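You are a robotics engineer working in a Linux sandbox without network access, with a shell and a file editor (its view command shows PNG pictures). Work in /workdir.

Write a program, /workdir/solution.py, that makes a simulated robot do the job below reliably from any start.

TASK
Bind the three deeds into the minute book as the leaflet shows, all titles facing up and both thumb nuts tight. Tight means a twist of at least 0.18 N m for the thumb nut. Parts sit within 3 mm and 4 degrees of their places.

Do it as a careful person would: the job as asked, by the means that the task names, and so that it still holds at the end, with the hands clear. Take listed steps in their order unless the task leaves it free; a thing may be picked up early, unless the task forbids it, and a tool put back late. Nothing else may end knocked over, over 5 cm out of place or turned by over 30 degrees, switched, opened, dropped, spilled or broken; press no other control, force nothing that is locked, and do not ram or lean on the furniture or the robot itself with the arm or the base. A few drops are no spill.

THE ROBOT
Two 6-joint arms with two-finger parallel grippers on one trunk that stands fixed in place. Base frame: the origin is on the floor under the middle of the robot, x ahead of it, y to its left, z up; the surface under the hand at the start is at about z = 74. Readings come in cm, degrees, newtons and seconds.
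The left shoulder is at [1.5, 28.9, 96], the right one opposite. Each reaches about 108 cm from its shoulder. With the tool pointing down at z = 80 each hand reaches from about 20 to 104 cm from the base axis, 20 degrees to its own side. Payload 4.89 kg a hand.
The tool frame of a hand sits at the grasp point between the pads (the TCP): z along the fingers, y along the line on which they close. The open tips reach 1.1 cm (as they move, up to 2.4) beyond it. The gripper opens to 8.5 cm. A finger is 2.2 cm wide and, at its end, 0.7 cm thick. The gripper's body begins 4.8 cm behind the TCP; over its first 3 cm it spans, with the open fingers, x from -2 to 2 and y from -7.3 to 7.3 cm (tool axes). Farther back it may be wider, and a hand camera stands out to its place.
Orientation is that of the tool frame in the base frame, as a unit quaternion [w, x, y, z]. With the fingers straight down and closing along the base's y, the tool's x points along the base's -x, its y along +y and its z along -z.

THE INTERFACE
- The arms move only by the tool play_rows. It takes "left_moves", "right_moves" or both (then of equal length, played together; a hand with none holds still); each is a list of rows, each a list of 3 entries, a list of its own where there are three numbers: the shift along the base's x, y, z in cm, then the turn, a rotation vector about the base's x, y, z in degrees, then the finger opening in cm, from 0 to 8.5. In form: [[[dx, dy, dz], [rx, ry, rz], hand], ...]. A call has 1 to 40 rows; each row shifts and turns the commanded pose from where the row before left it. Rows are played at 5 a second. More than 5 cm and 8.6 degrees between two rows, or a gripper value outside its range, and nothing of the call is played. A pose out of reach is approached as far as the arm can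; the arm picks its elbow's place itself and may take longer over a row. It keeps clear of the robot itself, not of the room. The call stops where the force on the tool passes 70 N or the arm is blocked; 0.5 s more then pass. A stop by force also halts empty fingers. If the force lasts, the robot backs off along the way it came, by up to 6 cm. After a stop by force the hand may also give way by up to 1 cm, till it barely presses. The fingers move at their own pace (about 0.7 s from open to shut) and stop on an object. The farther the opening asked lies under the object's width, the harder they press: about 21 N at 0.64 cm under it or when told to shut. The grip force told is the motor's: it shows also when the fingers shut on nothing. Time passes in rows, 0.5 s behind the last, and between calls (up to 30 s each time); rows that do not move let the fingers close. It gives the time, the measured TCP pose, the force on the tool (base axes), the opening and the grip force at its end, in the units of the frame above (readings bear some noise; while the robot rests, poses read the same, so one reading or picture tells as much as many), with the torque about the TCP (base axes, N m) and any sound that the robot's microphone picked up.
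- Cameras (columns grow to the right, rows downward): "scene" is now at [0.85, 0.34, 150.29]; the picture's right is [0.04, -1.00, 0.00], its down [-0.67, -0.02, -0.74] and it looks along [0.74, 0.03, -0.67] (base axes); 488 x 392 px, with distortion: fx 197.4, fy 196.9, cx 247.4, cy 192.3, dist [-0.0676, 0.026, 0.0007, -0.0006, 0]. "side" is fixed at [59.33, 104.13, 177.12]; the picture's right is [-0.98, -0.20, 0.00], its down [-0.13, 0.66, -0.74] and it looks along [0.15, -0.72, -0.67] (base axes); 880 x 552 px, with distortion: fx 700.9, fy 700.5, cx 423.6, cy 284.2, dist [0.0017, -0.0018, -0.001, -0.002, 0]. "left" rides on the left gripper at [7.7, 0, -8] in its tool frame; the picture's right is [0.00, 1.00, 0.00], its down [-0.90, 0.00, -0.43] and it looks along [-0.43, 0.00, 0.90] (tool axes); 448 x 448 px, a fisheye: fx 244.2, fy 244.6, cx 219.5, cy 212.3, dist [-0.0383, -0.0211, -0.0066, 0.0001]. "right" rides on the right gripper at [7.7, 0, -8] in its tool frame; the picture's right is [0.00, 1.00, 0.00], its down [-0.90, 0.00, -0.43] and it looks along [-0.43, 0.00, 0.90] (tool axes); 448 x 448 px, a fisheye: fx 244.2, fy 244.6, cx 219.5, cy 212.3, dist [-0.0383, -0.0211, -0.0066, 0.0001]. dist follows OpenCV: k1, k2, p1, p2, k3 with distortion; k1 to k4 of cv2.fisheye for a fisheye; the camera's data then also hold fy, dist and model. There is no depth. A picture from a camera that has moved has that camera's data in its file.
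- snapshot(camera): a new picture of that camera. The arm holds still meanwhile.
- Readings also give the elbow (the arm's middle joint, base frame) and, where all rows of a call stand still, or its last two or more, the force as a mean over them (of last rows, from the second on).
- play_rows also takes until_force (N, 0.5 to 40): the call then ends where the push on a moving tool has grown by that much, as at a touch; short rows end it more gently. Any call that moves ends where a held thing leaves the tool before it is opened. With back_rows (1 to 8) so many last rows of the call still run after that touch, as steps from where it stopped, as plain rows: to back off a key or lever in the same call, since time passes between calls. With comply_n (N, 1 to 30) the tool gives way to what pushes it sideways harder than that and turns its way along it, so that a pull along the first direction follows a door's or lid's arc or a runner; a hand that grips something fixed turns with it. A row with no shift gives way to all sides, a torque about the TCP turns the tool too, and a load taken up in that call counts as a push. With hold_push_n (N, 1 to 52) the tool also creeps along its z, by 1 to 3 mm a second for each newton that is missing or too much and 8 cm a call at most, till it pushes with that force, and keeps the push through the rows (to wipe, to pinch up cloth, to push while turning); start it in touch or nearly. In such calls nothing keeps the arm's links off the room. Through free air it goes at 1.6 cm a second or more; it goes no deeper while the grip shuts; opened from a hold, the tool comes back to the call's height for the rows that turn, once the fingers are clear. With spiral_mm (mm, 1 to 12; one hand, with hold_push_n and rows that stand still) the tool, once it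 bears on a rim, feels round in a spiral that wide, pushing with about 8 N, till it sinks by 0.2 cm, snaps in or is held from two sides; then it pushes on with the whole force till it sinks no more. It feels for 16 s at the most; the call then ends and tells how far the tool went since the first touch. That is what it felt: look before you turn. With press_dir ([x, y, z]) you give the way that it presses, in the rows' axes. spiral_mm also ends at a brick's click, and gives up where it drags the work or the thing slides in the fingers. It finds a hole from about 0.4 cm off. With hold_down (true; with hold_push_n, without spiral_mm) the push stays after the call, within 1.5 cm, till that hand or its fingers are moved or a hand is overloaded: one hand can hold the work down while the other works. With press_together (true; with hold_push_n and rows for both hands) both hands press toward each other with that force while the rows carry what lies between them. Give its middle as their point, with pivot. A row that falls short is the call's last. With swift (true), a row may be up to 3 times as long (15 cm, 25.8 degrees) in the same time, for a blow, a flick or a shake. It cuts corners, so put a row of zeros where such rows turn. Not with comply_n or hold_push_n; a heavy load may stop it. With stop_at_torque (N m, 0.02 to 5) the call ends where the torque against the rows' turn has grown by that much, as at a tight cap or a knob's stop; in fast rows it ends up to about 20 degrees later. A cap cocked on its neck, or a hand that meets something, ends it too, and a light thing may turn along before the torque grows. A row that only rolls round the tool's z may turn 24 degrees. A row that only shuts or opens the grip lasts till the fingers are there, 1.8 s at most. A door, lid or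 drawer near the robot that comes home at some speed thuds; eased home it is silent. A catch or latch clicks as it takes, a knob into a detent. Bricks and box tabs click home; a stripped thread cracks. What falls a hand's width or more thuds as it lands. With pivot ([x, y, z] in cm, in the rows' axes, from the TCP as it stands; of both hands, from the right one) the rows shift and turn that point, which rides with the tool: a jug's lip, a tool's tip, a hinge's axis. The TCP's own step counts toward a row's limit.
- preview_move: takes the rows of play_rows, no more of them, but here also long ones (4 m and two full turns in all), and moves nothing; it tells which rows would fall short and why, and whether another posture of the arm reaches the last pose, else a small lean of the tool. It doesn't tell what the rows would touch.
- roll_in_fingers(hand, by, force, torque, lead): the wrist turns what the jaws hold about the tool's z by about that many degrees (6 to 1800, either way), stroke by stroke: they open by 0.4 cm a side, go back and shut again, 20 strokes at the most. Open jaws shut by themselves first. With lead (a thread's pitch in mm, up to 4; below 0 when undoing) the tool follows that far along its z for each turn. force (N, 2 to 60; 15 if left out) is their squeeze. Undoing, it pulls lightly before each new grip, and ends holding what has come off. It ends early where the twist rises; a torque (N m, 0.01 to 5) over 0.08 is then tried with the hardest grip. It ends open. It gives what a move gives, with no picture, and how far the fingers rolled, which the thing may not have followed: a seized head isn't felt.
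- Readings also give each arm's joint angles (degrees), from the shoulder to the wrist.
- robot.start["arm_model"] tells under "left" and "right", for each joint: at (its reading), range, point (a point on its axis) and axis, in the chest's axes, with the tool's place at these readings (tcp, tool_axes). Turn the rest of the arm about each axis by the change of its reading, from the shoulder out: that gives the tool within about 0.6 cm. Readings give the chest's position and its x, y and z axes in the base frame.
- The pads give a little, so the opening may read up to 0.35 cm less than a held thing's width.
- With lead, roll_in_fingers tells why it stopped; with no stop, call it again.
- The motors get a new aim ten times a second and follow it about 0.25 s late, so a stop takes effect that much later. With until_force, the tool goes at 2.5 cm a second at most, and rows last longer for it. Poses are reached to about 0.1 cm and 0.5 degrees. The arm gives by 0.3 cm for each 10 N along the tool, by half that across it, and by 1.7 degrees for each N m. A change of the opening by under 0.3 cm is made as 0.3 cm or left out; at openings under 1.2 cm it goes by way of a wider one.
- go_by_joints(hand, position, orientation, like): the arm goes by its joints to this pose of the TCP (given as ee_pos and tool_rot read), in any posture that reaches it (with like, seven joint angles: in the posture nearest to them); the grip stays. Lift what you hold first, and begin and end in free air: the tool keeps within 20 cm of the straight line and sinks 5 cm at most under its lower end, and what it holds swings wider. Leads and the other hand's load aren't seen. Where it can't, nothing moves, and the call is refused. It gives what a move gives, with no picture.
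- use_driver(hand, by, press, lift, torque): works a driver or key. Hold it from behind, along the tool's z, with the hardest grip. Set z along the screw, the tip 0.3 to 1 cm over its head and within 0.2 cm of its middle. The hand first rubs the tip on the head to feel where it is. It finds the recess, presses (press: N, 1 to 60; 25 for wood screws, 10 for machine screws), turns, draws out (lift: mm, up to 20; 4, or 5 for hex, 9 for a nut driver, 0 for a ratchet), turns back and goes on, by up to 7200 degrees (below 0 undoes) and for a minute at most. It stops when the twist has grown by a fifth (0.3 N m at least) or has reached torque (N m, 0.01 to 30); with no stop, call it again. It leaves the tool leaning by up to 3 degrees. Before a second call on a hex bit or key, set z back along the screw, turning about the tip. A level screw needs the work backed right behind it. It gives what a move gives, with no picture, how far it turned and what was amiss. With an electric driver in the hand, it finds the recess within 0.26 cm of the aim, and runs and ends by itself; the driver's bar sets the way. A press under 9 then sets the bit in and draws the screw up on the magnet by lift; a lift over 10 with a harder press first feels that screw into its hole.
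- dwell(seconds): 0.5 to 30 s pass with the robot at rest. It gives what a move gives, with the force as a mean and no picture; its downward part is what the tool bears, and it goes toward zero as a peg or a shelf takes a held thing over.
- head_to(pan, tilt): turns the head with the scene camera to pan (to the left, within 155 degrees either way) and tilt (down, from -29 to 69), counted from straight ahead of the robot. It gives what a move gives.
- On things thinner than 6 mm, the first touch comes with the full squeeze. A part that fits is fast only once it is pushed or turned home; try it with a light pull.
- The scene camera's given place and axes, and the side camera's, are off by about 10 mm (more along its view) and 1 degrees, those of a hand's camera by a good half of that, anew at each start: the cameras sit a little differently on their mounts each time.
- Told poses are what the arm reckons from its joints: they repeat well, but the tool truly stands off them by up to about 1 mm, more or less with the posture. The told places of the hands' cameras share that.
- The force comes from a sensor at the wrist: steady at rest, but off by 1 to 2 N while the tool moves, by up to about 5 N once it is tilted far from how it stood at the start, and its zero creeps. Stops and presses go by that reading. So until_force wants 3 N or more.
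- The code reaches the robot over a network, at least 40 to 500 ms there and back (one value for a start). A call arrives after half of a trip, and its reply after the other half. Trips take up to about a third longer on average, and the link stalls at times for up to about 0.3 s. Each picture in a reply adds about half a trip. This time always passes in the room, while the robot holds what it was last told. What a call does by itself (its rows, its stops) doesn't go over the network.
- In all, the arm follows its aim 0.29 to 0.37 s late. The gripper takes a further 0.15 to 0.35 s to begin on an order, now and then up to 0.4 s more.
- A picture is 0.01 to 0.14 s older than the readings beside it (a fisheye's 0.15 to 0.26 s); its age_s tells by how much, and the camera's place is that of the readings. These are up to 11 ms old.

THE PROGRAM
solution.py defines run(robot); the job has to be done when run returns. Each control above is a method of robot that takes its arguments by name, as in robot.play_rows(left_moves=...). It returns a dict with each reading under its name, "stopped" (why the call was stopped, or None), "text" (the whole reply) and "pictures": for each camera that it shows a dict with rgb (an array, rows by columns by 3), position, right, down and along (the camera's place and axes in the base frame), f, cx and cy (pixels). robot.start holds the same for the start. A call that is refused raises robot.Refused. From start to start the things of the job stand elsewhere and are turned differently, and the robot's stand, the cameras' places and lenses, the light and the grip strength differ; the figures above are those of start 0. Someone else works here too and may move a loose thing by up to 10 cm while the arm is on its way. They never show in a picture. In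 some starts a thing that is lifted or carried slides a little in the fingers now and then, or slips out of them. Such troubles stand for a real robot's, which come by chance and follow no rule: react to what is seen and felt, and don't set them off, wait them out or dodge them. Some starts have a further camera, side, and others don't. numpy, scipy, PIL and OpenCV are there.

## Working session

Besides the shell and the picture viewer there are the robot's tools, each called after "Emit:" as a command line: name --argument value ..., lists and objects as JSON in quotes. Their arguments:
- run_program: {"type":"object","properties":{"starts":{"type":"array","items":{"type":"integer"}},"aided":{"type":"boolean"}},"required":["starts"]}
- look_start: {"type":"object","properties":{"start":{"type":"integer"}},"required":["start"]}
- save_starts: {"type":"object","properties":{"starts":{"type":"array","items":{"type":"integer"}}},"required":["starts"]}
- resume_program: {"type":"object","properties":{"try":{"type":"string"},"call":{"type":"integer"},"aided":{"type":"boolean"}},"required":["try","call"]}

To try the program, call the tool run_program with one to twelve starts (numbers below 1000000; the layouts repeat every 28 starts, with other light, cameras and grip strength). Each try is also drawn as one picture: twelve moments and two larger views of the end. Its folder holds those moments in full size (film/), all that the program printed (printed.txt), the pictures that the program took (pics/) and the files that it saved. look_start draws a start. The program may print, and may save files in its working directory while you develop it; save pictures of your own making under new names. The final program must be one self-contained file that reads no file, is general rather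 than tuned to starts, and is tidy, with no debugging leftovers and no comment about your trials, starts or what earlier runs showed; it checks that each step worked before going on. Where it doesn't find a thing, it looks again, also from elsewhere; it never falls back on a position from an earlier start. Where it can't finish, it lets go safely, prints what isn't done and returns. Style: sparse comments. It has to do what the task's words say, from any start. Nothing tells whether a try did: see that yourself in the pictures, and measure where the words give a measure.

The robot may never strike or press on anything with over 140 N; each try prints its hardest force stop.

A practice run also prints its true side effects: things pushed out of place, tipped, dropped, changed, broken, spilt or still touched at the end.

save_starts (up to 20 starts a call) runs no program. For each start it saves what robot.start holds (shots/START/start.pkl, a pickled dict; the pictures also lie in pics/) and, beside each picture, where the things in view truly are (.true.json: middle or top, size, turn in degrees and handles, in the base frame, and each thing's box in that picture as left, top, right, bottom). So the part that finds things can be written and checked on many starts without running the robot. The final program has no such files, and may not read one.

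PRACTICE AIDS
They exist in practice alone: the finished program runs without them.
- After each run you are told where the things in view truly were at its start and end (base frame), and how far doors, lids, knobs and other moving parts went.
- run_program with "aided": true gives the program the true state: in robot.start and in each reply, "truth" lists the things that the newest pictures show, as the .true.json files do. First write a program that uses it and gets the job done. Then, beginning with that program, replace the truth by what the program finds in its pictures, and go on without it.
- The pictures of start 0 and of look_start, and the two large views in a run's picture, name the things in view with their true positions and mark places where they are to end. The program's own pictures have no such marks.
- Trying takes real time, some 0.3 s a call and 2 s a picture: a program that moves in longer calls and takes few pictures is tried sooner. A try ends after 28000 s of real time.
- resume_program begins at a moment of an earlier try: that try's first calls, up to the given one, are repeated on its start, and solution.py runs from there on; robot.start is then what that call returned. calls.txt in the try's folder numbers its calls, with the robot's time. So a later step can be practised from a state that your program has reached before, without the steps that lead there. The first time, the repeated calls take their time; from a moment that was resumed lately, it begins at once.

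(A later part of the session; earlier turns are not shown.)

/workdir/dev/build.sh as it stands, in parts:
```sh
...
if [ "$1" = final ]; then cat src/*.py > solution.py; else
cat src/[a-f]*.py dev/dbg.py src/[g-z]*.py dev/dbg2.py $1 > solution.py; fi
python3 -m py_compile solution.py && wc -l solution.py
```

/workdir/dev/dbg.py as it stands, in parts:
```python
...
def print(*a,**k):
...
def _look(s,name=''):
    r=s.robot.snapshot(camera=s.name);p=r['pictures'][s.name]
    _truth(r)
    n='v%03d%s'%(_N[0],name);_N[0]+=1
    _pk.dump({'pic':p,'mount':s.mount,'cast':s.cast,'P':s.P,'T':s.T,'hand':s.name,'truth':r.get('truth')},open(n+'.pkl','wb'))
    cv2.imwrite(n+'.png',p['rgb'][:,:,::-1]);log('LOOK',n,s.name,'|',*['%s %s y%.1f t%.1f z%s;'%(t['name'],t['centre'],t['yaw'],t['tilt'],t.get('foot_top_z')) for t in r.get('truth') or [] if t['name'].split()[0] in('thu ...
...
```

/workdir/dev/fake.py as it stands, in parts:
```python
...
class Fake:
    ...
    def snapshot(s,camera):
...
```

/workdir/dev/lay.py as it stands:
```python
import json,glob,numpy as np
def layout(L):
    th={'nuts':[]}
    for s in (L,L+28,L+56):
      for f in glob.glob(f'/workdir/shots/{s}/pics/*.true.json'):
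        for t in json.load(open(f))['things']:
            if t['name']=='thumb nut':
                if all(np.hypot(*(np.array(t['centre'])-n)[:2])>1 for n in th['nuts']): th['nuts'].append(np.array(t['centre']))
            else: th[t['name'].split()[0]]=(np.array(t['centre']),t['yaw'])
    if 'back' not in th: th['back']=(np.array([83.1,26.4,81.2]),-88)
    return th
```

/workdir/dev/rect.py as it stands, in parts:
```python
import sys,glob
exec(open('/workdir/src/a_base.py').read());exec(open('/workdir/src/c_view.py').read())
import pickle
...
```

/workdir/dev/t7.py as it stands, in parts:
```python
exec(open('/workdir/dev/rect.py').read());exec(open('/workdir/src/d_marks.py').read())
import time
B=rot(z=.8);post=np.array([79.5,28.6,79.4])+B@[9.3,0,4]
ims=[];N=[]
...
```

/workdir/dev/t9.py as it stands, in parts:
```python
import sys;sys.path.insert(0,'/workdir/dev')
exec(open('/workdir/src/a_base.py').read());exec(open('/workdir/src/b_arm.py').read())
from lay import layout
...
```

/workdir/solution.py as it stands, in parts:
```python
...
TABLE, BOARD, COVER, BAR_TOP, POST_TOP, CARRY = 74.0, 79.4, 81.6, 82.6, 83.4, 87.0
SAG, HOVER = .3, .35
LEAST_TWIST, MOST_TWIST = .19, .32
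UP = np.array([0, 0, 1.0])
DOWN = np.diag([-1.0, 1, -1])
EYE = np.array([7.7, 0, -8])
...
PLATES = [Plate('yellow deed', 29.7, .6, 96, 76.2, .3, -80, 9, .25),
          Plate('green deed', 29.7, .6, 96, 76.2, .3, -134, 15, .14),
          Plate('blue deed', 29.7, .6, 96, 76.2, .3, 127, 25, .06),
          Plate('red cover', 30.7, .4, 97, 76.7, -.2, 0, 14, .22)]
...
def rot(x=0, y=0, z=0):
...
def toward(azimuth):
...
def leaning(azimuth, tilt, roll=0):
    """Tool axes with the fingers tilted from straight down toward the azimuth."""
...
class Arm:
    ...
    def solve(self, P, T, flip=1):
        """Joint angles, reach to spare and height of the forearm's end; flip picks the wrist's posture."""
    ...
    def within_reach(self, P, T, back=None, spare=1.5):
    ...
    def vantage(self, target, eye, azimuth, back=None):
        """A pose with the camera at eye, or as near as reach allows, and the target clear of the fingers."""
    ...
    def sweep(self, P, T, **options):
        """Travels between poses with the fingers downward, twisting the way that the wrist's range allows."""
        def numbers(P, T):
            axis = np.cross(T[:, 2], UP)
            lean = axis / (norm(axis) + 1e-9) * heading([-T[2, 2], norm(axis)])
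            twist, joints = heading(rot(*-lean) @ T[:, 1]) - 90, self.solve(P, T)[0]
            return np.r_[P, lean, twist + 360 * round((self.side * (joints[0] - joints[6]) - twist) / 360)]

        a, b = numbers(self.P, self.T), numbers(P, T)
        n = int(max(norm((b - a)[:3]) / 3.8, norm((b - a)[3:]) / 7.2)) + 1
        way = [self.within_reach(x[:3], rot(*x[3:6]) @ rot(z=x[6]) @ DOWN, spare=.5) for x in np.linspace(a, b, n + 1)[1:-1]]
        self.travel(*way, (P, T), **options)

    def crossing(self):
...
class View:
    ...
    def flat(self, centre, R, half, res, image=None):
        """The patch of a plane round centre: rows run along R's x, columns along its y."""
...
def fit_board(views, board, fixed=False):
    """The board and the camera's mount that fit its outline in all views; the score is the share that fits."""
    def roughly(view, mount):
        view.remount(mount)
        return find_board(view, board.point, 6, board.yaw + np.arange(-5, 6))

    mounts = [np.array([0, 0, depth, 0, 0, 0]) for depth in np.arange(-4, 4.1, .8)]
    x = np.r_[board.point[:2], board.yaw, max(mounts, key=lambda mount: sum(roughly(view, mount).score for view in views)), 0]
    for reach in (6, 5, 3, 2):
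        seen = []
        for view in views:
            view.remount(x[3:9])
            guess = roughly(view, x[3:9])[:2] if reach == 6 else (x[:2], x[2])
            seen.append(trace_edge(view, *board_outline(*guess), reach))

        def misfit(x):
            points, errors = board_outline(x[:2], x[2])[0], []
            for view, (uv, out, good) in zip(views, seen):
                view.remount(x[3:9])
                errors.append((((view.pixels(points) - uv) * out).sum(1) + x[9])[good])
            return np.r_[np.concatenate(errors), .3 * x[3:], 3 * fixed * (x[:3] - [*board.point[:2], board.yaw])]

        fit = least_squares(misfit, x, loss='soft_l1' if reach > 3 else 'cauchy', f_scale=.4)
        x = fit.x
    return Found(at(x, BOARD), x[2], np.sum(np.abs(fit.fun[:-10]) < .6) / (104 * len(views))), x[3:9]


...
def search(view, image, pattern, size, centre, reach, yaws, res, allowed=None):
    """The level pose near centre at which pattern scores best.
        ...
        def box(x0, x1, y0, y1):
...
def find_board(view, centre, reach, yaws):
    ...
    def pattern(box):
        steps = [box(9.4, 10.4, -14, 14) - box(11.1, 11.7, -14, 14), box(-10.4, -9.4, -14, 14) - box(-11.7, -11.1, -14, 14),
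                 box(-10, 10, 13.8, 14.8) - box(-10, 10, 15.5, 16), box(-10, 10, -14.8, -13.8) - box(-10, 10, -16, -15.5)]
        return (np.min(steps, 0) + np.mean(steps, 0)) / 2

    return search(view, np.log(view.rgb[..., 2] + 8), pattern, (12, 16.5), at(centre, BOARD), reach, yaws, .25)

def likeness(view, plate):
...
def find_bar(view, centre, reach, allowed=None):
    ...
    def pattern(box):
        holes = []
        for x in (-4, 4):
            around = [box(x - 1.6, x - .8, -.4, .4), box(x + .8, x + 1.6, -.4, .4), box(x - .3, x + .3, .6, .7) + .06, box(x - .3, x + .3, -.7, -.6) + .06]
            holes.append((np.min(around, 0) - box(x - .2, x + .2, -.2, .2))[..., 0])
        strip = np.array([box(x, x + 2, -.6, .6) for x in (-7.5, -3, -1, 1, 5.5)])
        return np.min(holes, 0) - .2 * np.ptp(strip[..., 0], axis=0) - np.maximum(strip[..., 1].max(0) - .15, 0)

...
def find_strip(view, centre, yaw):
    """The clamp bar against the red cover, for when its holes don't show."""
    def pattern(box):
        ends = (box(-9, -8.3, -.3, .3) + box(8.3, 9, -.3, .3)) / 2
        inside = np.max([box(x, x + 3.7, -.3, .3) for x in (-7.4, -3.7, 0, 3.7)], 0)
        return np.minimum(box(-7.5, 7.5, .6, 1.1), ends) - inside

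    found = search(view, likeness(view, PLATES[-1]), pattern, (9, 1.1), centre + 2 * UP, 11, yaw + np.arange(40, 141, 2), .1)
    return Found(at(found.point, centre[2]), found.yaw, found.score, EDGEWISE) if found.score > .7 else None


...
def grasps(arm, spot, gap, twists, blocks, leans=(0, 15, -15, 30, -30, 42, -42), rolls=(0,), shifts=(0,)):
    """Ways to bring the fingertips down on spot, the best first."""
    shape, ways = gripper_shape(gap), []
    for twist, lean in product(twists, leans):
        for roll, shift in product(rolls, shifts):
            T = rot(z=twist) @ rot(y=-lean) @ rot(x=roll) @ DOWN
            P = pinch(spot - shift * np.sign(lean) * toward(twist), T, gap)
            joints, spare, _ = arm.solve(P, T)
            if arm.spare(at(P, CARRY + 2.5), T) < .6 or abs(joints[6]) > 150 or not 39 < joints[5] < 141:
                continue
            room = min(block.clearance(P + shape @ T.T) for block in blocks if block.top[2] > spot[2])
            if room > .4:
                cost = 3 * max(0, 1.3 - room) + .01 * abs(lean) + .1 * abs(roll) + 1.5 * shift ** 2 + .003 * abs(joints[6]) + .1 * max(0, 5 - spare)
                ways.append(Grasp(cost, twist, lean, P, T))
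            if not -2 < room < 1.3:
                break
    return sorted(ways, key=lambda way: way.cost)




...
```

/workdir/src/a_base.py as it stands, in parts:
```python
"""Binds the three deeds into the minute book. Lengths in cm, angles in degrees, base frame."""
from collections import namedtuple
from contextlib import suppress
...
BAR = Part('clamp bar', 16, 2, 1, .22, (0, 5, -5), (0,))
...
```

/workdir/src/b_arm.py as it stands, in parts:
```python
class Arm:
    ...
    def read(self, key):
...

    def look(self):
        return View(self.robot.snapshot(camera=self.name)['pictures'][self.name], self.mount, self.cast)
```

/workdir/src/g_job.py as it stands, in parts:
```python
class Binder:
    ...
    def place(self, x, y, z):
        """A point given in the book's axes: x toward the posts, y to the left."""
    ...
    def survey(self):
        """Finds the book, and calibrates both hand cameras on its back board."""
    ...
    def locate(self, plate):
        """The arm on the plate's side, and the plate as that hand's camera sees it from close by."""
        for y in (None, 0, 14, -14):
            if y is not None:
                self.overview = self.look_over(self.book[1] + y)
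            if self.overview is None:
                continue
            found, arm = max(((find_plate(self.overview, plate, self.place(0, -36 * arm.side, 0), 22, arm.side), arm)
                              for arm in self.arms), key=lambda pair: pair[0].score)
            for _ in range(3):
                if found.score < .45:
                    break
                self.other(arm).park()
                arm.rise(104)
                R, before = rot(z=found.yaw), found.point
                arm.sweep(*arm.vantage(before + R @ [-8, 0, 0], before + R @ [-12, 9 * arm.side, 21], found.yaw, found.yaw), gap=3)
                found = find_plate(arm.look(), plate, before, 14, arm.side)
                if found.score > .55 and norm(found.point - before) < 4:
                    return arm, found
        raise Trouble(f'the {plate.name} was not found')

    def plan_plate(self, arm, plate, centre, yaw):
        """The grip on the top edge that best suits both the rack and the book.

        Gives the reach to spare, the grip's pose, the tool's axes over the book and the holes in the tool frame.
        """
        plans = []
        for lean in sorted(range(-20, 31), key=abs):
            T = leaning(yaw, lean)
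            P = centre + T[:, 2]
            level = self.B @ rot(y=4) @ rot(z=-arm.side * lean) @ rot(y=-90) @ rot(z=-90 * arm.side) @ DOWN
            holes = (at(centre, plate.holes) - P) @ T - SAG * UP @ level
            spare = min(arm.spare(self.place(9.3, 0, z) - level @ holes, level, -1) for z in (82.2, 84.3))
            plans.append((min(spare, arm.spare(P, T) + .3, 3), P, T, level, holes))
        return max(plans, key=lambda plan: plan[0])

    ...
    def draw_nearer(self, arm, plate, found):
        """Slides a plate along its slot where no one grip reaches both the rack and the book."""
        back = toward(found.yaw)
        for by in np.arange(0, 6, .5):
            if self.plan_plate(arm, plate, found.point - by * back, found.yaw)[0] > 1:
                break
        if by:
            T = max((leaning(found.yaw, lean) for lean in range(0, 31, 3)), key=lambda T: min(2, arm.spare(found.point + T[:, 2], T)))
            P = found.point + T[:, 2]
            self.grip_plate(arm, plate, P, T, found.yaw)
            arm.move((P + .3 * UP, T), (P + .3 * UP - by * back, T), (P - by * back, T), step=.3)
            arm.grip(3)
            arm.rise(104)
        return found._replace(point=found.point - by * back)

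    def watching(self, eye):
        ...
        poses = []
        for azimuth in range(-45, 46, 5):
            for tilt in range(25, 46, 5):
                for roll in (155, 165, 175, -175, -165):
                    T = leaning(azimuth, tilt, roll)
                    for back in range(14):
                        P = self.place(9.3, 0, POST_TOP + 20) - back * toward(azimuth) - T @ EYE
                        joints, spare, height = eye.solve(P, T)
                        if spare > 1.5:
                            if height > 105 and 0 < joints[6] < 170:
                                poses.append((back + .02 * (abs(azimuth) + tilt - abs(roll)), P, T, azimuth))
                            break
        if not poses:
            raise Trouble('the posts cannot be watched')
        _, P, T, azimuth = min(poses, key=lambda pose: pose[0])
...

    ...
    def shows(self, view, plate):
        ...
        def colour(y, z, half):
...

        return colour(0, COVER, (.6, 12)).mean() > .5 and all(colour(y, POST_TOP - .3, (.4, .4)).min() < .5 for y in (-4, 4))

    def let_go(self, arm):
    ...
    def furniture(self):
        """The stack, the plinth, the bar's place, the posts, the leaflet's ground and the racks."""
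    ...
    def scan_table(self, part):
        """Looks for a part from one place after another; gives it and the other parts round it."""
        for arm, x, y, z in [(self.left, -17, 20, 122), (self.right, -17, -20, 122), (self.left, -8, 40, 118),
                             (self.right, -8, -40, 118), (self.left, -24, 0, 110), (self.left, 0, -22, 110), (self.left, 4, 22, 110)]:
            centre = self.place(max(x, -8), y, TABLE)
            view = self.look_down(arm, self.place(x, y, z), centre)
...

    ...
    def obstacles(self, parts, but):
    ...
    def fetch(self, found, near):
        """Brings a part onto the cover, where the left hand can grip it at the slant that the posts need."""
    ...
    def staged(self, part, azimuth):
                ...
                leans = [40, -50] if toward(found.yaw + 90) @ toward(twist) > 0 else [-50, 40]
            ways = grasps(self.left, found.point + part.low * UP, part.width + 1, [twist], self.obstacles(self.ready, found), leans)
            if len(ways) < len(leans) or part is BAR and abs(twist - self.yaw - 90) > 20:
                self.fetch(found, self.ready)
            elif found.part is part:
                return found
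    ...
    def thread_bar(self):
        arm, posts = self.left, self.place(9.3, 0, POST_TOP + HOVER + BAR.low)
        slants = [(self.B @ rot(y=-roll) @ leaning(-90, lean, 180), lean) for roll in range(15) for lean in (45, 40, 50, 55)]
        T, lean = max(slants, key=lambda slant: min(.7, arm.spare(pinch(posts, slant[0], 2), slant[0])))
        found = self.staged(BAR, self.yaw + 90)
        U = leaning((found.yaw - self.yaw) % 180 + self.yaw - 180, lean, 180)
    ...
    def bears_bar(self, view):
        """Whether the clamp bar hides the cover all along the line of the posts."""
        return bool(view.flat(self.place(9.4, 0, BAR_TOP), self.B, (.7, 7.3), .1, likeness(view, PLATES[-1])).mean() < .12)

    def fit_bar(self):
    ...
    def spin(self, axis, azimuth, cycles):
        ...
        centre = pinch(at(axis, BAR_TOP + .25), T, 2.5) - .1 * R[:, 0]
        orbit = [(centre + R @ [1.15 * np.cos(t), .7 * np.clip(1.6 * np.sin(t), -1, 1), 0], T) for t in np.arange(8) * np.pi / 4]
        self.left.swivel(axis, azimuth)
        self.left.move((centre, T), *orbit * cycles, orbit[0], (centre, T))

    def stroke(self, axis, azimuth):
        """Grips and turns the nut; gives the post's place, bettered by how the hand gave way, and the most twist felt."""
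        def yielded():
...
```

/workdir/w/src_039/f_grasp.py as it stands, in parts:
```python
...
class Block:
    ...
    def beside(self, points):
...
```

```bash
cd /workdir && ls runs | tail -30; for r in runs/042_*; do echo $r $(grep -m2 'FIND fit_board' $r/log.txt | sed -E 's/.*score=\(?([0-9.]{4}).*/\1/') $(head -6 $r/calls.txt | cut -c1-50 | tr '\n' '|'); done
```

```text
037_start224
037_start226
038_start221
039_start208
039_start219
039_start221
039_start224
039_start301
039_start303
039_start305
039_start306
039_start309
039_start312
039_start314
039_start317
040_start317
041_start317
042_start305
042_start341
042_start343
042_start344
042_start346
042_start348
042_start350
042_start351
042_start354
042_start356
042_start359
042_start362
043_start354
runs/042_start305 0.99 0.99 1 1.8 s play_rows|2 3.5 s play_rows|3 5.8 s play_rows|4 6.0 s snapshot|5 9.2 s play_rows|6 9.5 s snapshot|
runs/042_start341 0.98 0.98 1 2.5 s play_rows|2 4.7 s play_rows|3 4.8 s snapshot|4 7.9 s play_rows|5 8.1 s snapshot|6 11.3 s play_rows|
runs/042_start343 0.89 0.97 1 2.2 s play_rows|2 3.9 s play_rows|3 4.0 s snapshot|4 6.9 s play_rows|5 7.0 s snapshot|6 10.2 s play_rows|
runs/042_start344 0.99 0.96 1 2.8 s play_rows|2 4.6 s play_rows|3 4.7 s snapshot|4 7.4 s play_rows|5 7.5 s snapshot|6 10.7 s play_rows|
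runs/042_start346 0.98 0.97 1 2.3 s play_rows|2 4.5 s play_rows|3 4.6 s snapshot|4 7.3 s play_rows|5 7.5 s snapshot|6 10.7 s play_rows|
runs/042_start348 0.92 0.96 1 1.9 s play_rows|2 5.0 s play_rows|3 5.2 s snapshot|4 8.0 s play_rows|5 8.1 s snapshot|6 11.3 s play_rows|
runs/042_start350 0.97 0.98 1 2.3 s play_rows|2 4.3 s play_rows|3 4.4 s snapshot|4 7.0 s play_rows|5 7.1 s snapshot|6 10.4 s play_rows|
runs/042_start351 0.87 0.93 1 1.9 s play_rows|2 3.4 s play_rows|3 3.4 s snapshot|4 6.0 s play_rows|5 6.1 s snapshot|6 9.2 s play_rows|
runs/042_start354 0.84 0.98 1 2.3 s play_rows|2 3.3 s play_rows|3 5.3 s play_rows|4 5.4 s snapshot|5 8.4 s play_rows|6 8.5 s snapshot|
runs/042_start356 0.35 0.75 1 2.5 s play_rows|2 4.5 s play_rows|3 4.6 s snapshot|4 7.4 s play_rows|5 7.5 s snapshot|6 10.7 s play_rows|
runs/042_start359 0.99 0.97 1 2.1 s play_rows|2 3.8 s play_rows|3 3.9 s snapshot|4 6.6 s play_rows|5 6.7 s snapshot|6 9.9 s play_rows|
runs/042_start362 0.99 0.98 1 2.1 s play_rows|2 4.1 s play_rows|3 4.5 s snapshot|4 7.6 s play_rows|5 8.0 s snapshot|6 11.6 s play_rows|
```

```bash
cd /workdir && cat dev/fake.py | sed -n 1,200p | cut -c1-220; cat dev/audit2.py
```

```text
import sys,glob,pickle,time;sys.path.insert(0,'/workdir/dev')
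from lay import layout
exec(''.join(open(f).read() for f in sorted(glob.glob('/workdir/src/*.py'))))
np.set_printoptions(precision=1,suppress=True,linewidth=200)
class Fake:
    class Refused(Exception): pass
    def __init__(s,L):
        s.start=pickle.load(open(f'/workdir/shots/{L}/start.pkl','rb'));s.th=th=layout(L);s.t=0;s.calls=0;s.pics=0
        s.a={n:Arm(s,n) for n in('left','right')};s.held={n:None for n in s.a};s.flip={n:1 for n in s.a};s.gap={n:8.5 for n in s.a}
        c,y=th['back'];s.book,s.yaw=at(c,BOARD),(y+180)%180-90
        s.obj={'bar':[at(th['clamp'][0],TABLE),th['clamp'][1],2]}
        for i,n in enumerate(th['nuts']): s.obj['nut%d'%i]=[at(n,TABLE),0,2.5]
        for p in PLATES:
            c,y=th[p.name.split()[0]];s.obj[p.name]=[at(c,p.top),(y+90)%180-90,p.thick-.1]
        s.warn=set();s.step='';s.kind={}
    def snapshot(s,camera):
        s.pics+=1;s.cam=camera;return {'pictures':{camera:None}}
    def play_rows(s,left_moves=None,right_moves=None,**o):
        s.calls+=1;text='';stopped=None
        for n,rows in(('left',left_moves),('right',right_moves)):
            if rows is None: continue
            a=s.a[n];assert 1<=len(rows)<=40
            for by,ab,g in rows:
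                assert norm(by)<=5 and norm(ab)<=8.6 and 0<=g<=8.5,(by,ab,g)
                if g==0 and s.gap[n]>0:
                    k=min(s.obj,key=lambda k:norm(s.obj[k][0]-a.P-1.5*a.T[:,2]))
                    if norm(s.obj[k][0]-a.P-1.5*a.T[:,2])<3.5: 
                        kind=s.kind.get(k,NUT);mid=kind.height/2*UP*(k[:3]=='nut')
                        hole=-UP if kind is NUT else UP if kind is UPTURNED else toward(s.obj[k][1]+90)
                        if k[:3]=='nut': s.obj[k][2]=1.6 if abs(hole@a.T[:,1])>.7 else 2.5
                        s.held[n]=(k,(s.obj[k][0]+mid-a.P)@a.T,a.T.T@rot(z=s.obj[k][1]),hole@a.T)
                if g>0 and s.held[n]:
                    k,p,R,hole=s.held[n];s.obj[k][:2]=a.P+a.T@p,heading((a.T@R)[:,0]);s.held[n]=None
                    if k[:3]=='nut':
                        hole=a.T@hole;s.kind[k]=NUT if hole[2]<-.7 else UPTURNED if hole[2]>.7 else TIPPED
                        if .25<abs(hole[2])<.95: s.warn.add((s.step,'nut askew'))
                        s.obj[k][1]=heading(hole)-90 if s.kind[k] is TIPPED else 0;s.obj[k][0][2]-=s.kind[k].height/2
                        if V: print(' put',s.kind[k].name,(s.obj[k][0]-s.book)@rot(z=s.yaw),round(s.obj[k][1]-s.yaw))
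                    if k=='bar' and s.obj[k][2]==1: s.obj[k][2]=2;s.obj[k][0]=at(s.obj[k][0]-1.5*toward(s.yaw),COVER);print(' TOPPLED',(s.obj[k][0]-s.book)@rot(z=s.yaw),end=';')
                    if k[:3] in('nut','bar') and s.obj[k][0][2]<81.8: s.obj[k][0][2]=COVER
                s.gap[n]=g
                a.P=a.P+by;a.T=rot(*ab)@a.T;s.t+=max(.2,norm(by)/2.5 if 'until_force' in o else 0)
                q,sp,h=a.solve(a.P,a.T,s.flip[n])
                if abs(q[5])<6 : s.near=True
                if abs(a.T[2,2])<.5 and abs(a.P[0]-50)<.1 and abs(abs(a.P[1])-28.6)<30:
                    s.flip[n]=1 if a.T[2,2]<0 else -1
                if sp<0: s.warn.add((s.step,n,'reach'))
                if abs(q[6])>175 and abs(q[5])>25: s.warn.add((s.step,n,'q7'))
                if not -95<q[1]<112 or q[3]>164: s.warn.add((s.step,n,'q2/4'))
                pts=a.P+gripper_shape(max(g,1))@a.T.T
                bl={'plinth':Block(s.book-.3*UP,s.yaw,23.7,32.4),'table':Block(at(s.book,TABLE),0,200,200),'leaf':Block(at(s.book+rot(z=s.yaw)@[38,0,0],100),s.yaw,40,70)}
                for p in PLATES:
                    c=s.obj[p.name]
                    if c[0][2]>94 and not(s.held[n] and s.held[n][0]==p.name): bl[p.name]=Block(c[0],c[1],p.length,.6)
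                for k,b in bl.items():
                    if b.clearance(pts)<0.1:
                        import traceback;s.warn.add((s.step,n,'hit',k,'/'.join(f.name for f in traceback.extract_stack()[4:-2])))
                        if V: print('HIT',k,b.clearance(pts),(a.P-s.book)@rot(z=s.yaw),a.T[:,2],a.T[:,0])
                o2=s.a['left' if n=='right' else 'right']
                if norm(o2.P-12*o2.T[:,2]-a.P+12*a.T[:,2])<20: s.warn.add((s.step,n,'close'))
            s.t+=.8
            if 'stop_at_torque' in o: stopped='torque'
            if 'until_force' in o and s.step=='fit_bar' and g==.1: stopped='touch';a.P=a.P+.55*UP
        r={'stopped':stopped,'text':text,'time':s.t}
        for n,a in s.a.items():
            P=a.P.copy()
            if s.held[n] and s.held[n][0][:3]=='nut' and s.step=='screw' and left_moves and len(left_moves)<3 and .3<left_moves[-1][0][2]<.39: P[2]-=.3
            r.update({n+'_ee_pos':P,n+'_tool_rot':np.roll(Rotation.from_matrix(a.T).as_quat(),1),n+'_torque':np.zeros(3),n+'_grip_force':21,n+'_contact_force':np.zeros(3),
              n+'_finger_gap':s.obj[s.held[n][0]][2] if s.held[n] else s.gap[n],n+'_joint angles':a.solve(a.P,a.T,s.flip[n])[0]})
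        return r
class View:
    def __init__(s,*a): a=F.a[F.cam];s.eye=a.P+a.T@EYE
def find_board(view,c,r,y): return Found(F.book,F.yaw,1)
def fit_board(v,pose,fixed=False): return Found(F.book,F.yaw,1),np.zeros(6)
def find_cast(*a): return np.zeros(2)
def find_plate(view,plate,centre,reach,side):
    c,y,_=F.obj[plate.name];return Found(c,y,1.*(norm((c-centre)[:2])<reach*1.3))
def finder(key):
    def f(view,centre,reach,allowed=None):
        for k,(c,y,_) in F.obj.items():
            if k[:3]==key and _!=1 and -.1<c[2]-centre[2]<1.05 and np.abs(c-centre)[:2].max()<reach and (not allowed or allowed((c+1.1*UP)[None,None])[0,0]): return Found(at(c,centre[2]),y%180 if key=='bar' else y%360,1,
    return f
find_nut,find_bar=finder('nut'),finder('bar')
def find_holes(view,centre,R,reach): return np.array([centre+R@[0,-4,0],centre+R@[0,4,0]])
Binder.shows=lambda *a:True
Binder.bears_bar=lambda *a:False
find_strip=lambda *a:Found(F.obj['bar'][0],F.obj['bar'][1],1,EDGEWISE) if F.obj['bar'][2]==1 else None
_sk=Binder.stroke;Binder.stroke=lambda *a:(_sk(*a)[0],.25)
_tk=Binder.seize
def _take(s,arm,part,P,T):
    if V: print('  take',part.name,arm.name,'tilt %.0f roll %.0f room %.1f'%(np.degrees(np.arccos(min(1,-T[2,2]))),np.degrees(np.arcsin(T[2,1])),min(b.clearance(P+gripper_shape(part.width+1)@T.T) for b in s.furniture()))
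    return _tk(s,arm,part,P,T)
Binder.seize=_take
_dr=Binder.drag
def _drag(s,arm,found,by,**k):
    r=_dr(s,arm,found,by,**k);print(' DRAG',found.part.name,arm.name,by,end=';')
    for o in F.obj.values():
        if norm(o[0]-found.point)<.1: o[0]=r.point
    return r
Binder.drag=_drag
_at=Binder.attempt
def _att(s,step,*a,**k):
    if step.__name__=='fit_bar' and L>=84: F.obj['bar']=[s.place(8.4,g.uniform(-1.5,1.5),COVER),s.yaw+90,1]
    F.step=step.__name__+(' '+a[0].name if a and hasattr(a[0],'name') else '');t=time.process_time();t0=F.t;r=_at(s,step,*a,**k)
    if V: print('   ',F.step,'%.0fs cpu %.1f'%(F.t-t0,time.process_time()-t))
    return r
Binder.attempt=_att
V=len(sys.argv)==2
import os
for L in map(int,sys.argv[1:]) if sys.argv[1:] else range(28):
    F=Fake(L%28);g=np.random.default_rng(L)
    if 84>L>=28:
        F.kind={'nut0':TIPPED,'nut1':UPTURNED};F.obj['nut0'][1]=g.uniform(0,360)
    if 84>L>=56:
        F.obj['nut0'][0]=at(F.book+rot(z=F.yaw)@[g.uniform(-10,6.5),g.uniform(-14,14),0],COVER)
    print('== layout',L,len(F.th['nuts']),'nuts');run(F);print('t %.0f calls %d pics %d'%(F.t,F.calls,F.pics),sorted(F.warn),flush=True)


def audit(job,y,full=True):
    L=job.left;robot=L.robot;post=job.place(9.3,y,POST_TOP);az=L.bearing(post)
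    cams=['side','scene','left','right']
    def nut():
        def near(r): return [t for t in r.get('truth') or [] if t['name']=='thumb nut' and norm(np.array(t['centre'])-post)<2]
        n=near(L.reply)
        for c in list(cams):
            if n: break
            try: n=near(robot.snapshot(camera=c))
            except robot.Refused: cams.remove(c);continue
            if n: cams.remove(c);cams.insert(0,c)
        return n[0] if n else None
    def mz(): return float(L.read('torque')[2])
    job.scan_cover();n0=nut();axis=at(n0['centre'],POST_TOP)
    def yaw():
        n=nut();return n and round(-((n['yaw']-n0['yaw']+180)%360-180))
    def clasp(a):
        T=leaning(az+a,35);L.swivel(axis,az+a,gap=3.3);L.move((pinch(at(axis,BAR_TOP+.25),T,2.5),T));L.grip(0)
    def now(): return heading(L.T[:,2])-az
    T=leaning(az,35);L.sweep(pinch(axis+3*UP,T,2.5),T,gap=3.5);L.touch(pinch(axis,T,2.5))
    clasp(-40);L.swivel(axis,az+40,step=4);L.grip(3.3);a=yaw()
    for k in range(4):
        if a<-35: break
        L.swivel(axis,az-40,gap=6.5);L.swivel(axis,az+40,step=8.1,turn=8.4,gap=0);L.grip(3.3);a=yaw()
    out=[('undone',a)]
    clasp(40)
    if a<-45: L.swivel(axis,az+40+a+45,step=4);L.grip(3.3);clasp(40)
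    rec=[]
    while now()>-38:
        L.swivel(axis,az+now()-3,step=3.1);y_=yaw() if len(rec)%3==0 else None;rec.append((now(),mz(),y_))
        if y_ is not None and y_>=0: break
    L.grip(3.3);base=[]
    for h in np.linspace(rec[-1][0],40,8): L.swivel(axis,az+h);L.grip(3.3);base.append((h,mz()))
    b=np.polyfit(*np.array(base).T,2)
    print('AUDIT',y,out,' '.join(('[%d]'%y_ if y_ is not None else '')+'%.2f'%(m-np.polyval(b,h)) for h,m,y_ in rec))
    L.rise(CARRY+2.5)

_run=run;_init=Binder.__init__
def _keep(s,r): global JOB;_init(s,r);JOB=s
Binder.__init__=_keep
def run(robot):
    _run(robot);print('END',[(t['name'][:6],t['centre']) for t in TRUTH.values() if t['name'].split()[0] in('yellow','green','blue','red','clamp')])
    for y in(-4,4):
        try: audit(JOB,y)
        except Exception as e: print('audit failed',repr(e));JOB.left.grip(3.5);JOB.left.rise(92)
```

```bash
cd /workdir && cp -r src w/src_042 && python3 - <<'E'
import re
def sub(f,a,b):
    s=open(f).read();assert s.count(a)==1,(f,a,s.count(a));open(f,'w').write(s.replace(a,b))
sub('src/a_base.py','from collections import','import time\nfrom collections import')
sub('src/b_arm.py','''    def look(self):
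''','''    def look(self):
        time.sleep(.5)  # a picture is older than its pose, so the hand must have come to rest
''')
sub('dev/dbg.py','''    r=s.robot.snapshot(camera=s.name);p=''','''    time.sleep(.5);r=s.robot.snapshot(camera=s.name);p=''')
sub('src/g_job.py','''            if len(ways) < len(leans) or part is BAR and abs(twist - self.yaw - 90) > 20:
                self.fetch(found, self.ready)
''','''            askew = part is BAR and abs(twist - self.yaw - 90) > 20
            at_brink = found.part is not part and self.furniture()[0].beside(found.point) > -3
            if len(ways) < len(leans) or askew or at_brink:
                self.fetch(found, self.ready)
''')
E
cat > dev/e32.py <<'E'


def run(robot):
    job=Binder(robot);job.survey()
    print(job.book,job.yaw,[(t['centre'],t['yaw']) for t in TRUTH.values() if t['name'].startswith('back')])
E
dev/build.sh dev/e32.py
```

```text
1254 solution.py
```

Emit:
run_program --starts '[356,354]' --aided true

```text
start 356: the program ran to its end; ended at 54 s after 23 calls; force stops 0; side effects: none; picture: runs/044_start356/film.png
truly, at the start (base frame, cm): yellow punched deed middle [84.1, -12.6, 85.5], turned -6.0 degrees; green punched deed middle [84.0, 55.0, 85.5], turned -168.0 degrees; blue punched deed middle [85.1, -3.6, 85.5], turned -6.0 degrees; red book cover middle [82.0, 63.8, 86.0], turned -168.0 degrees; clamp bar middle [66.0, 31.1, 74.5], turned 93.0 degrees; thumb nut middle [66.8, 45.0, 74.8], turned -85.0 degrees; thumb nut middle [79.5, -20.3, 74.8], turned 151.0 degrees; back board middle [82.8, 23.9, 81.2], turned -91.0 degrees; deed holder middle [84.6, -8.1, 77.0], turned -96.0 degrees
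truly, at the end (base frame, cm): yellow punched deed middle [84.1, -12.6, 85.5], turned -6.0 degrees; green punched deed middle [84.0, 55.0, 85.5], turned -168.0 degrees; blue punched deed middle [85.1, -3.6, 85.5], turned -6.0 degrees; red book cover middle [82.0, 63.8, 86.0], turned -168.0 degrees; clamp bar middle [66.0, 31.1, 74.5], turned 93.0 degrees; thumb nut middle [66.8, 45.0, 74.8], turned -85.0 degrees; thumb nut middle [79.5, -20.3, 74.8], turned 151.0 degrees
[82.83 23.91 79.4 ] -1.2868763393758904 [([82.8, 23.9, 81.2], -91.0)]

start 354: the program ran to its end; ended at 56 s after 24 calls; force stops 0; side effects: none; picture: runs/044_start354/film.png
truly, at the start (base frame, cm): yellow punched deed middle [86.8, -14.4, 85.5], turned -11.0 degrees; green punched deed middle [83.0, 55.0, 85.5], turned 172.0 degrees; blue punched deed middle [88.6, -5.5, 85.5], turned -11.0 degrees; red book cover middle [84.3, 63.9, 86.0], turned 172.0 degrees; clamp bar middle [71.2, 12.8, 74.5], turned -112.0 degrees; thumb nut middle [93.2, 46.0, 74.8], turned -63.0 degrees; thumb nut middle [85.0, 3.6, 74.8], turned 84.0 degrees; back board middle [86.9, 25.0, 81.2], turned -87.0 degrees
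truly, at the end (base frame, cm): yellow punched deed middle [86.8, -14.4, 85.5], turned -11.0 degrees; green punched deed middle [83.0, 55.0, 85.5], turned 172.0 degrees; blue punched deed middle [88.6, -5.5, 85.5], turned -11.0 degrees; red book cover middle [84.3, 63.9, 86.0], turned 172.0 degrees; clamp bar middle [71.2, 12.8, 74.5], turned -112.0 degrees; thumb nut middle [93.2, 46.0, 74.8], turned -63.0 degrees; thumb nut middle [85.0, 3.6, 74.8], turned 84.0 degrees
[86.94 24.99 79.4 ] 2.622996588675234 [([86.9, 25.0, 81.2], -87.0)]
```

```bash
cd /workdir && grep 'FIND fit_board' runs/042_start35[46]/log.txt runs/044_*/log.txt | cut -c1-260; (python3 dev/fake.py $(seq 56 83) > w/fake56.txt 2>&1; grep -c 'are bound' w/fake56.txt; grep -v 'are bound' w/fake56.txt | grep -v '^==' | grep -v '\[\]$' | cut -c1-200)
```

```text
runs/042_start354/log.txt:FIND fit_board (Found(point=([86.93, 25.07, 79.4 ]), yaw=(2.176307815605277), score=(0.8413461538461539), part=None), ([ 0.5 , -0.66, -0.99, -0.65, -0.27,  0.29])) 1.2s
runs/042_start354/log.txt:FIND fit_board (Found(point=([86.98, 24.99, 79.4 ]), yaw=(2.3558668414103945), score=(0.9807692307692307), part=None), ([ 0.43, -0.81, -1.31, -0.05,  0.25,  0.09])) 1.1s
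runs/042_start356/log.txt:FIND fit_board (Found(point=([82.91, 23.94, 79.4 ]), yaw=(-1.6149890381777048), score=(0.3557692307692308), part=None), ([-0.53, -0.09, -1.22, -0.39, -0.19,  0.71])) 1.2s
runs/042_start356/log.txt:FIND fit_board (Found(point=([82.73, 23.94, 79.4 ]), yaw=(-1.794513108927024), score=(0.7548076923076923), part=None), ([-0.35, -0.21, -1.52, -0.65, -0.47,  0.74])) 1.2s
runs/042_start356/log.txt:FIND fit_board (Found(point=([82.87, 23.92, 79.4 ]), yaw=(-1.4393122753617622), score=(0.9831730769230769), part=None), ([-0.25,  0.3 , -0.5 ,  0.14, -0.12, -0.39])) 1.1s
runs/044_start354/log.txt:FIND fit_board (Found(point=([86.93, 25.03, 79.4 ]), yaw=(2.612417337867075), score=(0.9927884615384616), part=None), ([ 0.34, -0.61, -0.96, -0.54,  0.03, -0.09])) 1.3s
runs/044_start354/log.txt:FIND fit_board (Found(point=([86.95, 24.95, 79.4 ]), yaw=(2.633575839483393), score=(0.9927884615384616), part=None), ([ 0.46, -0.76, -1.36, -0.  ,  0.29, -0.19])) 1.2s
runs/044_start356/log.txt:FIND fit_board (Found(point=([82.8 , 23.93, 79.4 ]), yaw=(-1.3641998274895952), score=(0.9903846153846154), part=None), ([-0.43, -0.14, -1.43, -0.5 , -0.23,  0.38])) 1.4s
runs/044_start356/log.txt:FIND fit_board (Found(point=([82.85, 23.9 , 79.4 ]), yaw=(-1.2095528512621854), score=(0.9879807692307693), part=None), ([-0.3 ,  0.19, -0.72, -0.06, -0.05, -0.6 ])) 1.2s
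Still running in the background as job /tmp/bash_jobs.1000/02c0d57d6b8f (pid 7463).
```

```bash
cd /workdir && tail -n +10 /tmp/bash_jobs.1000/02c0d57d6b8f/stdout; awk 'length>120{n++} length>130{m++} END{print n,m}' src/*.py; awk 'length>120{print FILENAME":"FNR": "length}' src/*.py | tr '\n' ' '
```

```text
28
16 6
src/b_arm.py:104: 125 src/c_view.py:72: 126 src/e_find.py:48: 124 src/e_find.py:49: 122 src/e_find.py:123: 155 src/e_find.py:142: 125 src/f_grasp.py:53: 148 src/g_job.py:62: 131 src/g_job.py:98: 134 src/g_job.py:191: 125 src/g_job.py:254: 134 src/g_job.py:415: 132 src/g_job.py:428: 125 src/g_job.py:447: 123 src/g_job.py:497: 129 src/g_job.py:502: 122 
```

```bash
cd /workdir && python3 - <<'E'
def sub(f,a,b):
    f='src/'+f+'.py';s=open(f).read();assert s.count(a)==1,(f,a,s.count(a));open(f,'w').write(s.replace(a,b))
sub('b_arm','''        way = [self.within_reach(x[:3], rot(*x[3:6]) @ rot(z=x[6]) @ DOWN, spare=.5) for x in np.linspace(a, b, n + 1)[1:-1]]
''','''        way = [self.within_reach(x[:3], rot(*x[3:6]) @ rot(z=x[6]) @ DOWN, spare=.5)
               for x in np.linspace(a, b, n + 1)[1:-1]]
''')
sub('c_view','''    x = np.r_[board.point[:2], board.yaw, max(mounts, key=lambda mount: sum(roughly(view, mount).score for view in views)), 0]
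''','''    best = max(mounts, key=lambda mount: sum(roughly(view, mount).score for view in views))
    x = np.r_[board.point[:2], board.yaw, best, 0]
''')
sub('e_find','''        steps = [box(9.4, 10.4, -14, 14) - box(11.1, 11.7, -14, 14), box(-10.4, -9.4, -14, 14) - box(-11.7, -11.1, -14, 14),
                 box(-10, 10, 13.8, 14.8) - box(-10, 10, 15.5, 16), box(-10, 10, -14.8, -13.8) - box(-10, 10, -16, -15.5)]
''','''        steps = [box(9.4, 10.4, -14, 14) - box(11.1, 11.7, -14, 14),
                 box(-10.4, -9.4, -14, 14) - box(-11.7, -11.1, -14, 14),
                 box(-10, 10, 13.8, 14.8) - box(-10, 10, 15.5, 16),
                 box(-10, 10, -14.8, -13.8) - box(-10, 10, -16, -15.5)]
''')
sub('e_find','''box(x + .8, x + 1.6, -.4, .4), box(x - .3''','''box(x + .8, x + 1.6, -.4, .4),
                      box(x - .3''')
sub('e_find','''    found = search(view, likeness(view, PLATES[-1]), pattern, (9, 1.1), centre + 2 * UP, 11, yaw + np.arange(40, 141, 2), .1)
''','''    yaws = yaw + np.arange(40, 141, 2)
    found = search(view, likeness(view, PLATES[-1]), pattern, (9, 1.1), centre + 2 * UP, 11, yaws, .1)
''')
sub('f_grasp','''                cost = 3 * max(0, 1.3 - room) + .01 * abs(lean) + .1 * abs(roll) + 1.5 * shift ** 2 + .003 * abs(joints[6]) + .1 * max(0, 5 - spare)
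''','''                cost = (3 * max(0, 1.3 - room) + .01 * abs(lean) + .1 * abs(roll) + 1.5 * shift ** 2
                        + .003 * abs(joints[6]) + .1 * max(0, 5 - spare))
''')
sub('g_job','''                arm.sweep(*arm.vantage(before + R @ [-8, 0, 0], before + R @ [-12, 9 * arm.side, 21], found.yaw, found.yaw), gap=3)
''','''                target, eye = before + R @ [-8, 0, 0], before + R @ [-12, 9 * arm.side, 21]
                arm.sweep(*arm.vantage(target, eye, found.yaw, found.yaw), gap=3)
''')
sub('g_job','''            T = max((leaning(found.yaw, lean) for lean in range(0, 31, 3)), key=lambda T: min(2, arm.spare(found.point + T[:, 2], T)))
''','''            T = max((leaning(found.yaw, lean) for lean in range(0, 31, 3)),
                    key=lambda T: min(2, arm.spare(found.point + T[:, 2], T)))
''')
sub('g_job','''        return colour(0, COVER, (.6, 12)).mean() > .5 and all(colour(y, POST_TOP - .3, (.4, .4)).min() < .5 for y in (-4, 4))
''','''        pierced = all(colour(y, POST_TOP - .3, (.4, .4)).min() < .5 for y in (-4, 4))
        return pierced and colour(0, COVER, (.6, 12)).mean() > .5
''')
sub('g_job','''        for arm, x, y, z in [(self.left, -17, 20, 122), (self.right, -17, -20, 122), (self.left, -8, 40, 118),
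                             (self.right, -8, -40, 118), (self.left, -24, 0, 110), (self.left, 0, -22, 110), (self.left, 4, 22, 110)]:
''','''        left, right = self.arms
        for arm, x, y, z in [(left, -17, 20, 122), (right, -17, -20, 122), (left, -8, 40, 118), (right, -8, -40, 118),
                             (left, -24, 0, 110), (left, 0, -22, 110), (left, 4, 22, 110)]:
''')
sub('g_job','''            ways = grasps(self.left, found.point + part.low * UP, part.width + 1, [twist], self.obstacles(self.ready, found), leans)
''','''            blocks = self.obstacles(self.ready, found)
            ways = grasps(self.left, found.point + part.low * UP, part.width + 1, [twist], blocks, leans)
''')
sub('g_job','''found.part is not part and self.furniture()[0].beside''','''found.part is not part and blocks[0].beside''')
sub('g_job','''        slants = [(self.B @ rot(y=-roll) @ leaning(-90, lean, 180), lean) for roll in range(15) for lean in (45, 40, 50, 55)]
''','''        slants = [(self.B @ rot(y=-roll) @ leaning(-90, lean, 180), lean)
                  for roll, lean in product(range(15), (45, 40, 50, 55))]
''')
sub('g_job','''        return bool(view.flat(self.place(9.4, 0, BAR_TOP), self.B, (.7, 7.3), .1, likeness(view, PLATES[-1])).mean() < .12)
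''','''        red = view.flat(self.place(9.4, 0, BAR_TOP), self.B, (.7, 7.3), .1, likeness(view, PLATES[-1]))
        return bool(red.mean() < .12)
''')
sub('g_job','''        orbit = [(centre + R @ [1.15 * np.cos(t), .7 * np.clip(1.6 * np.sin(t), -1, 1), 0], T) for t in np.arange(8) * np.pi / 4]
''','''        orbit = [(centre + R @ [1.15 * np.cos(t), .7 * np.clip(1.6 * np.sin(t), -1, 1), 0], T)
                 for t in np.arange(8) * np.pi / 4]
''')
sub('g_job','''"""Grips and turns the nut; gives the post's place, bettered by how the hand gave way, and the most twist felt."""''',
'''"""Grips and turns the nut; gives the post's place as felt, and the most twist met."""''')
sub('g_job','''        for azimuth in range(-45, 46, 5):
            for tilt in range(25, 46, 5):
                for roll in (155, 165, 175, -175, -165):
                    T = leaning(azimuth, tilt, roll)
                    for back in range(14):
                        P = self.place(9.3, 0, POST_TOP + 20) - back * toward(azimuth) - T @ EYE
                        joints, spare, height = eye.solve(P, T)
                        if spare > 1.5:
                            if height > 105 and 0 < joints[6] < 170:
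                                poses.append((back + .02 * (abs(azimuth) + tilt - abs(roll)), P, T, azimuth))
                            break
''','''        for azimuth, tilt, roll in product(range(-45, 46, 5), range(25, 46, 5), (155, 165, 175, -175, -165)):
            T = leaning(azimuth, tilt, roll)
            for back in range(14):
                P = self.place(9.3, 0, POST_TOP + 20) - back * toward(azimuth) - T @ EYE
                joints, spare, height = eye.solve(P, T)
                if spare > 1.5:
                    if height > 105 and 0 < joints[6] < 170:
                        poses.append((back + .02 * (abs(azimuth) + tilt - abs(roll)), P, T, azimuth))
                    break
''')
s=open('src/g_job.py').read();print(s.count('self.place(9.3,'));s=s.replace('self.place(9.3,','self.place(SPINE,').replace('self.place(9.4,','self.place(SPINE + .1,');open('src/g_job.py','w').write(s)
sub('a_base','''SAG, HOVER = .3, .35
''','''SPINE, SAG, HOVER = 9.3, .3, .35
''')
E
awk 'length>120{print FILENAME":"FNR": "length}' src/*.py; dev/build.sh final; python3 -m pyflakes solution.py 2>&1 | head; python3 dev/fake.py 3 > w/f3.txt 2>&1; tail -3 w/f3.txt
```

```text
11
1195 solution.py
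python3.13: No module named pyflakes
    withdraw 5s cpu 0.0
The deeds are bound and both nuts are tight.
t 925 calls 508 pics 48 []
```

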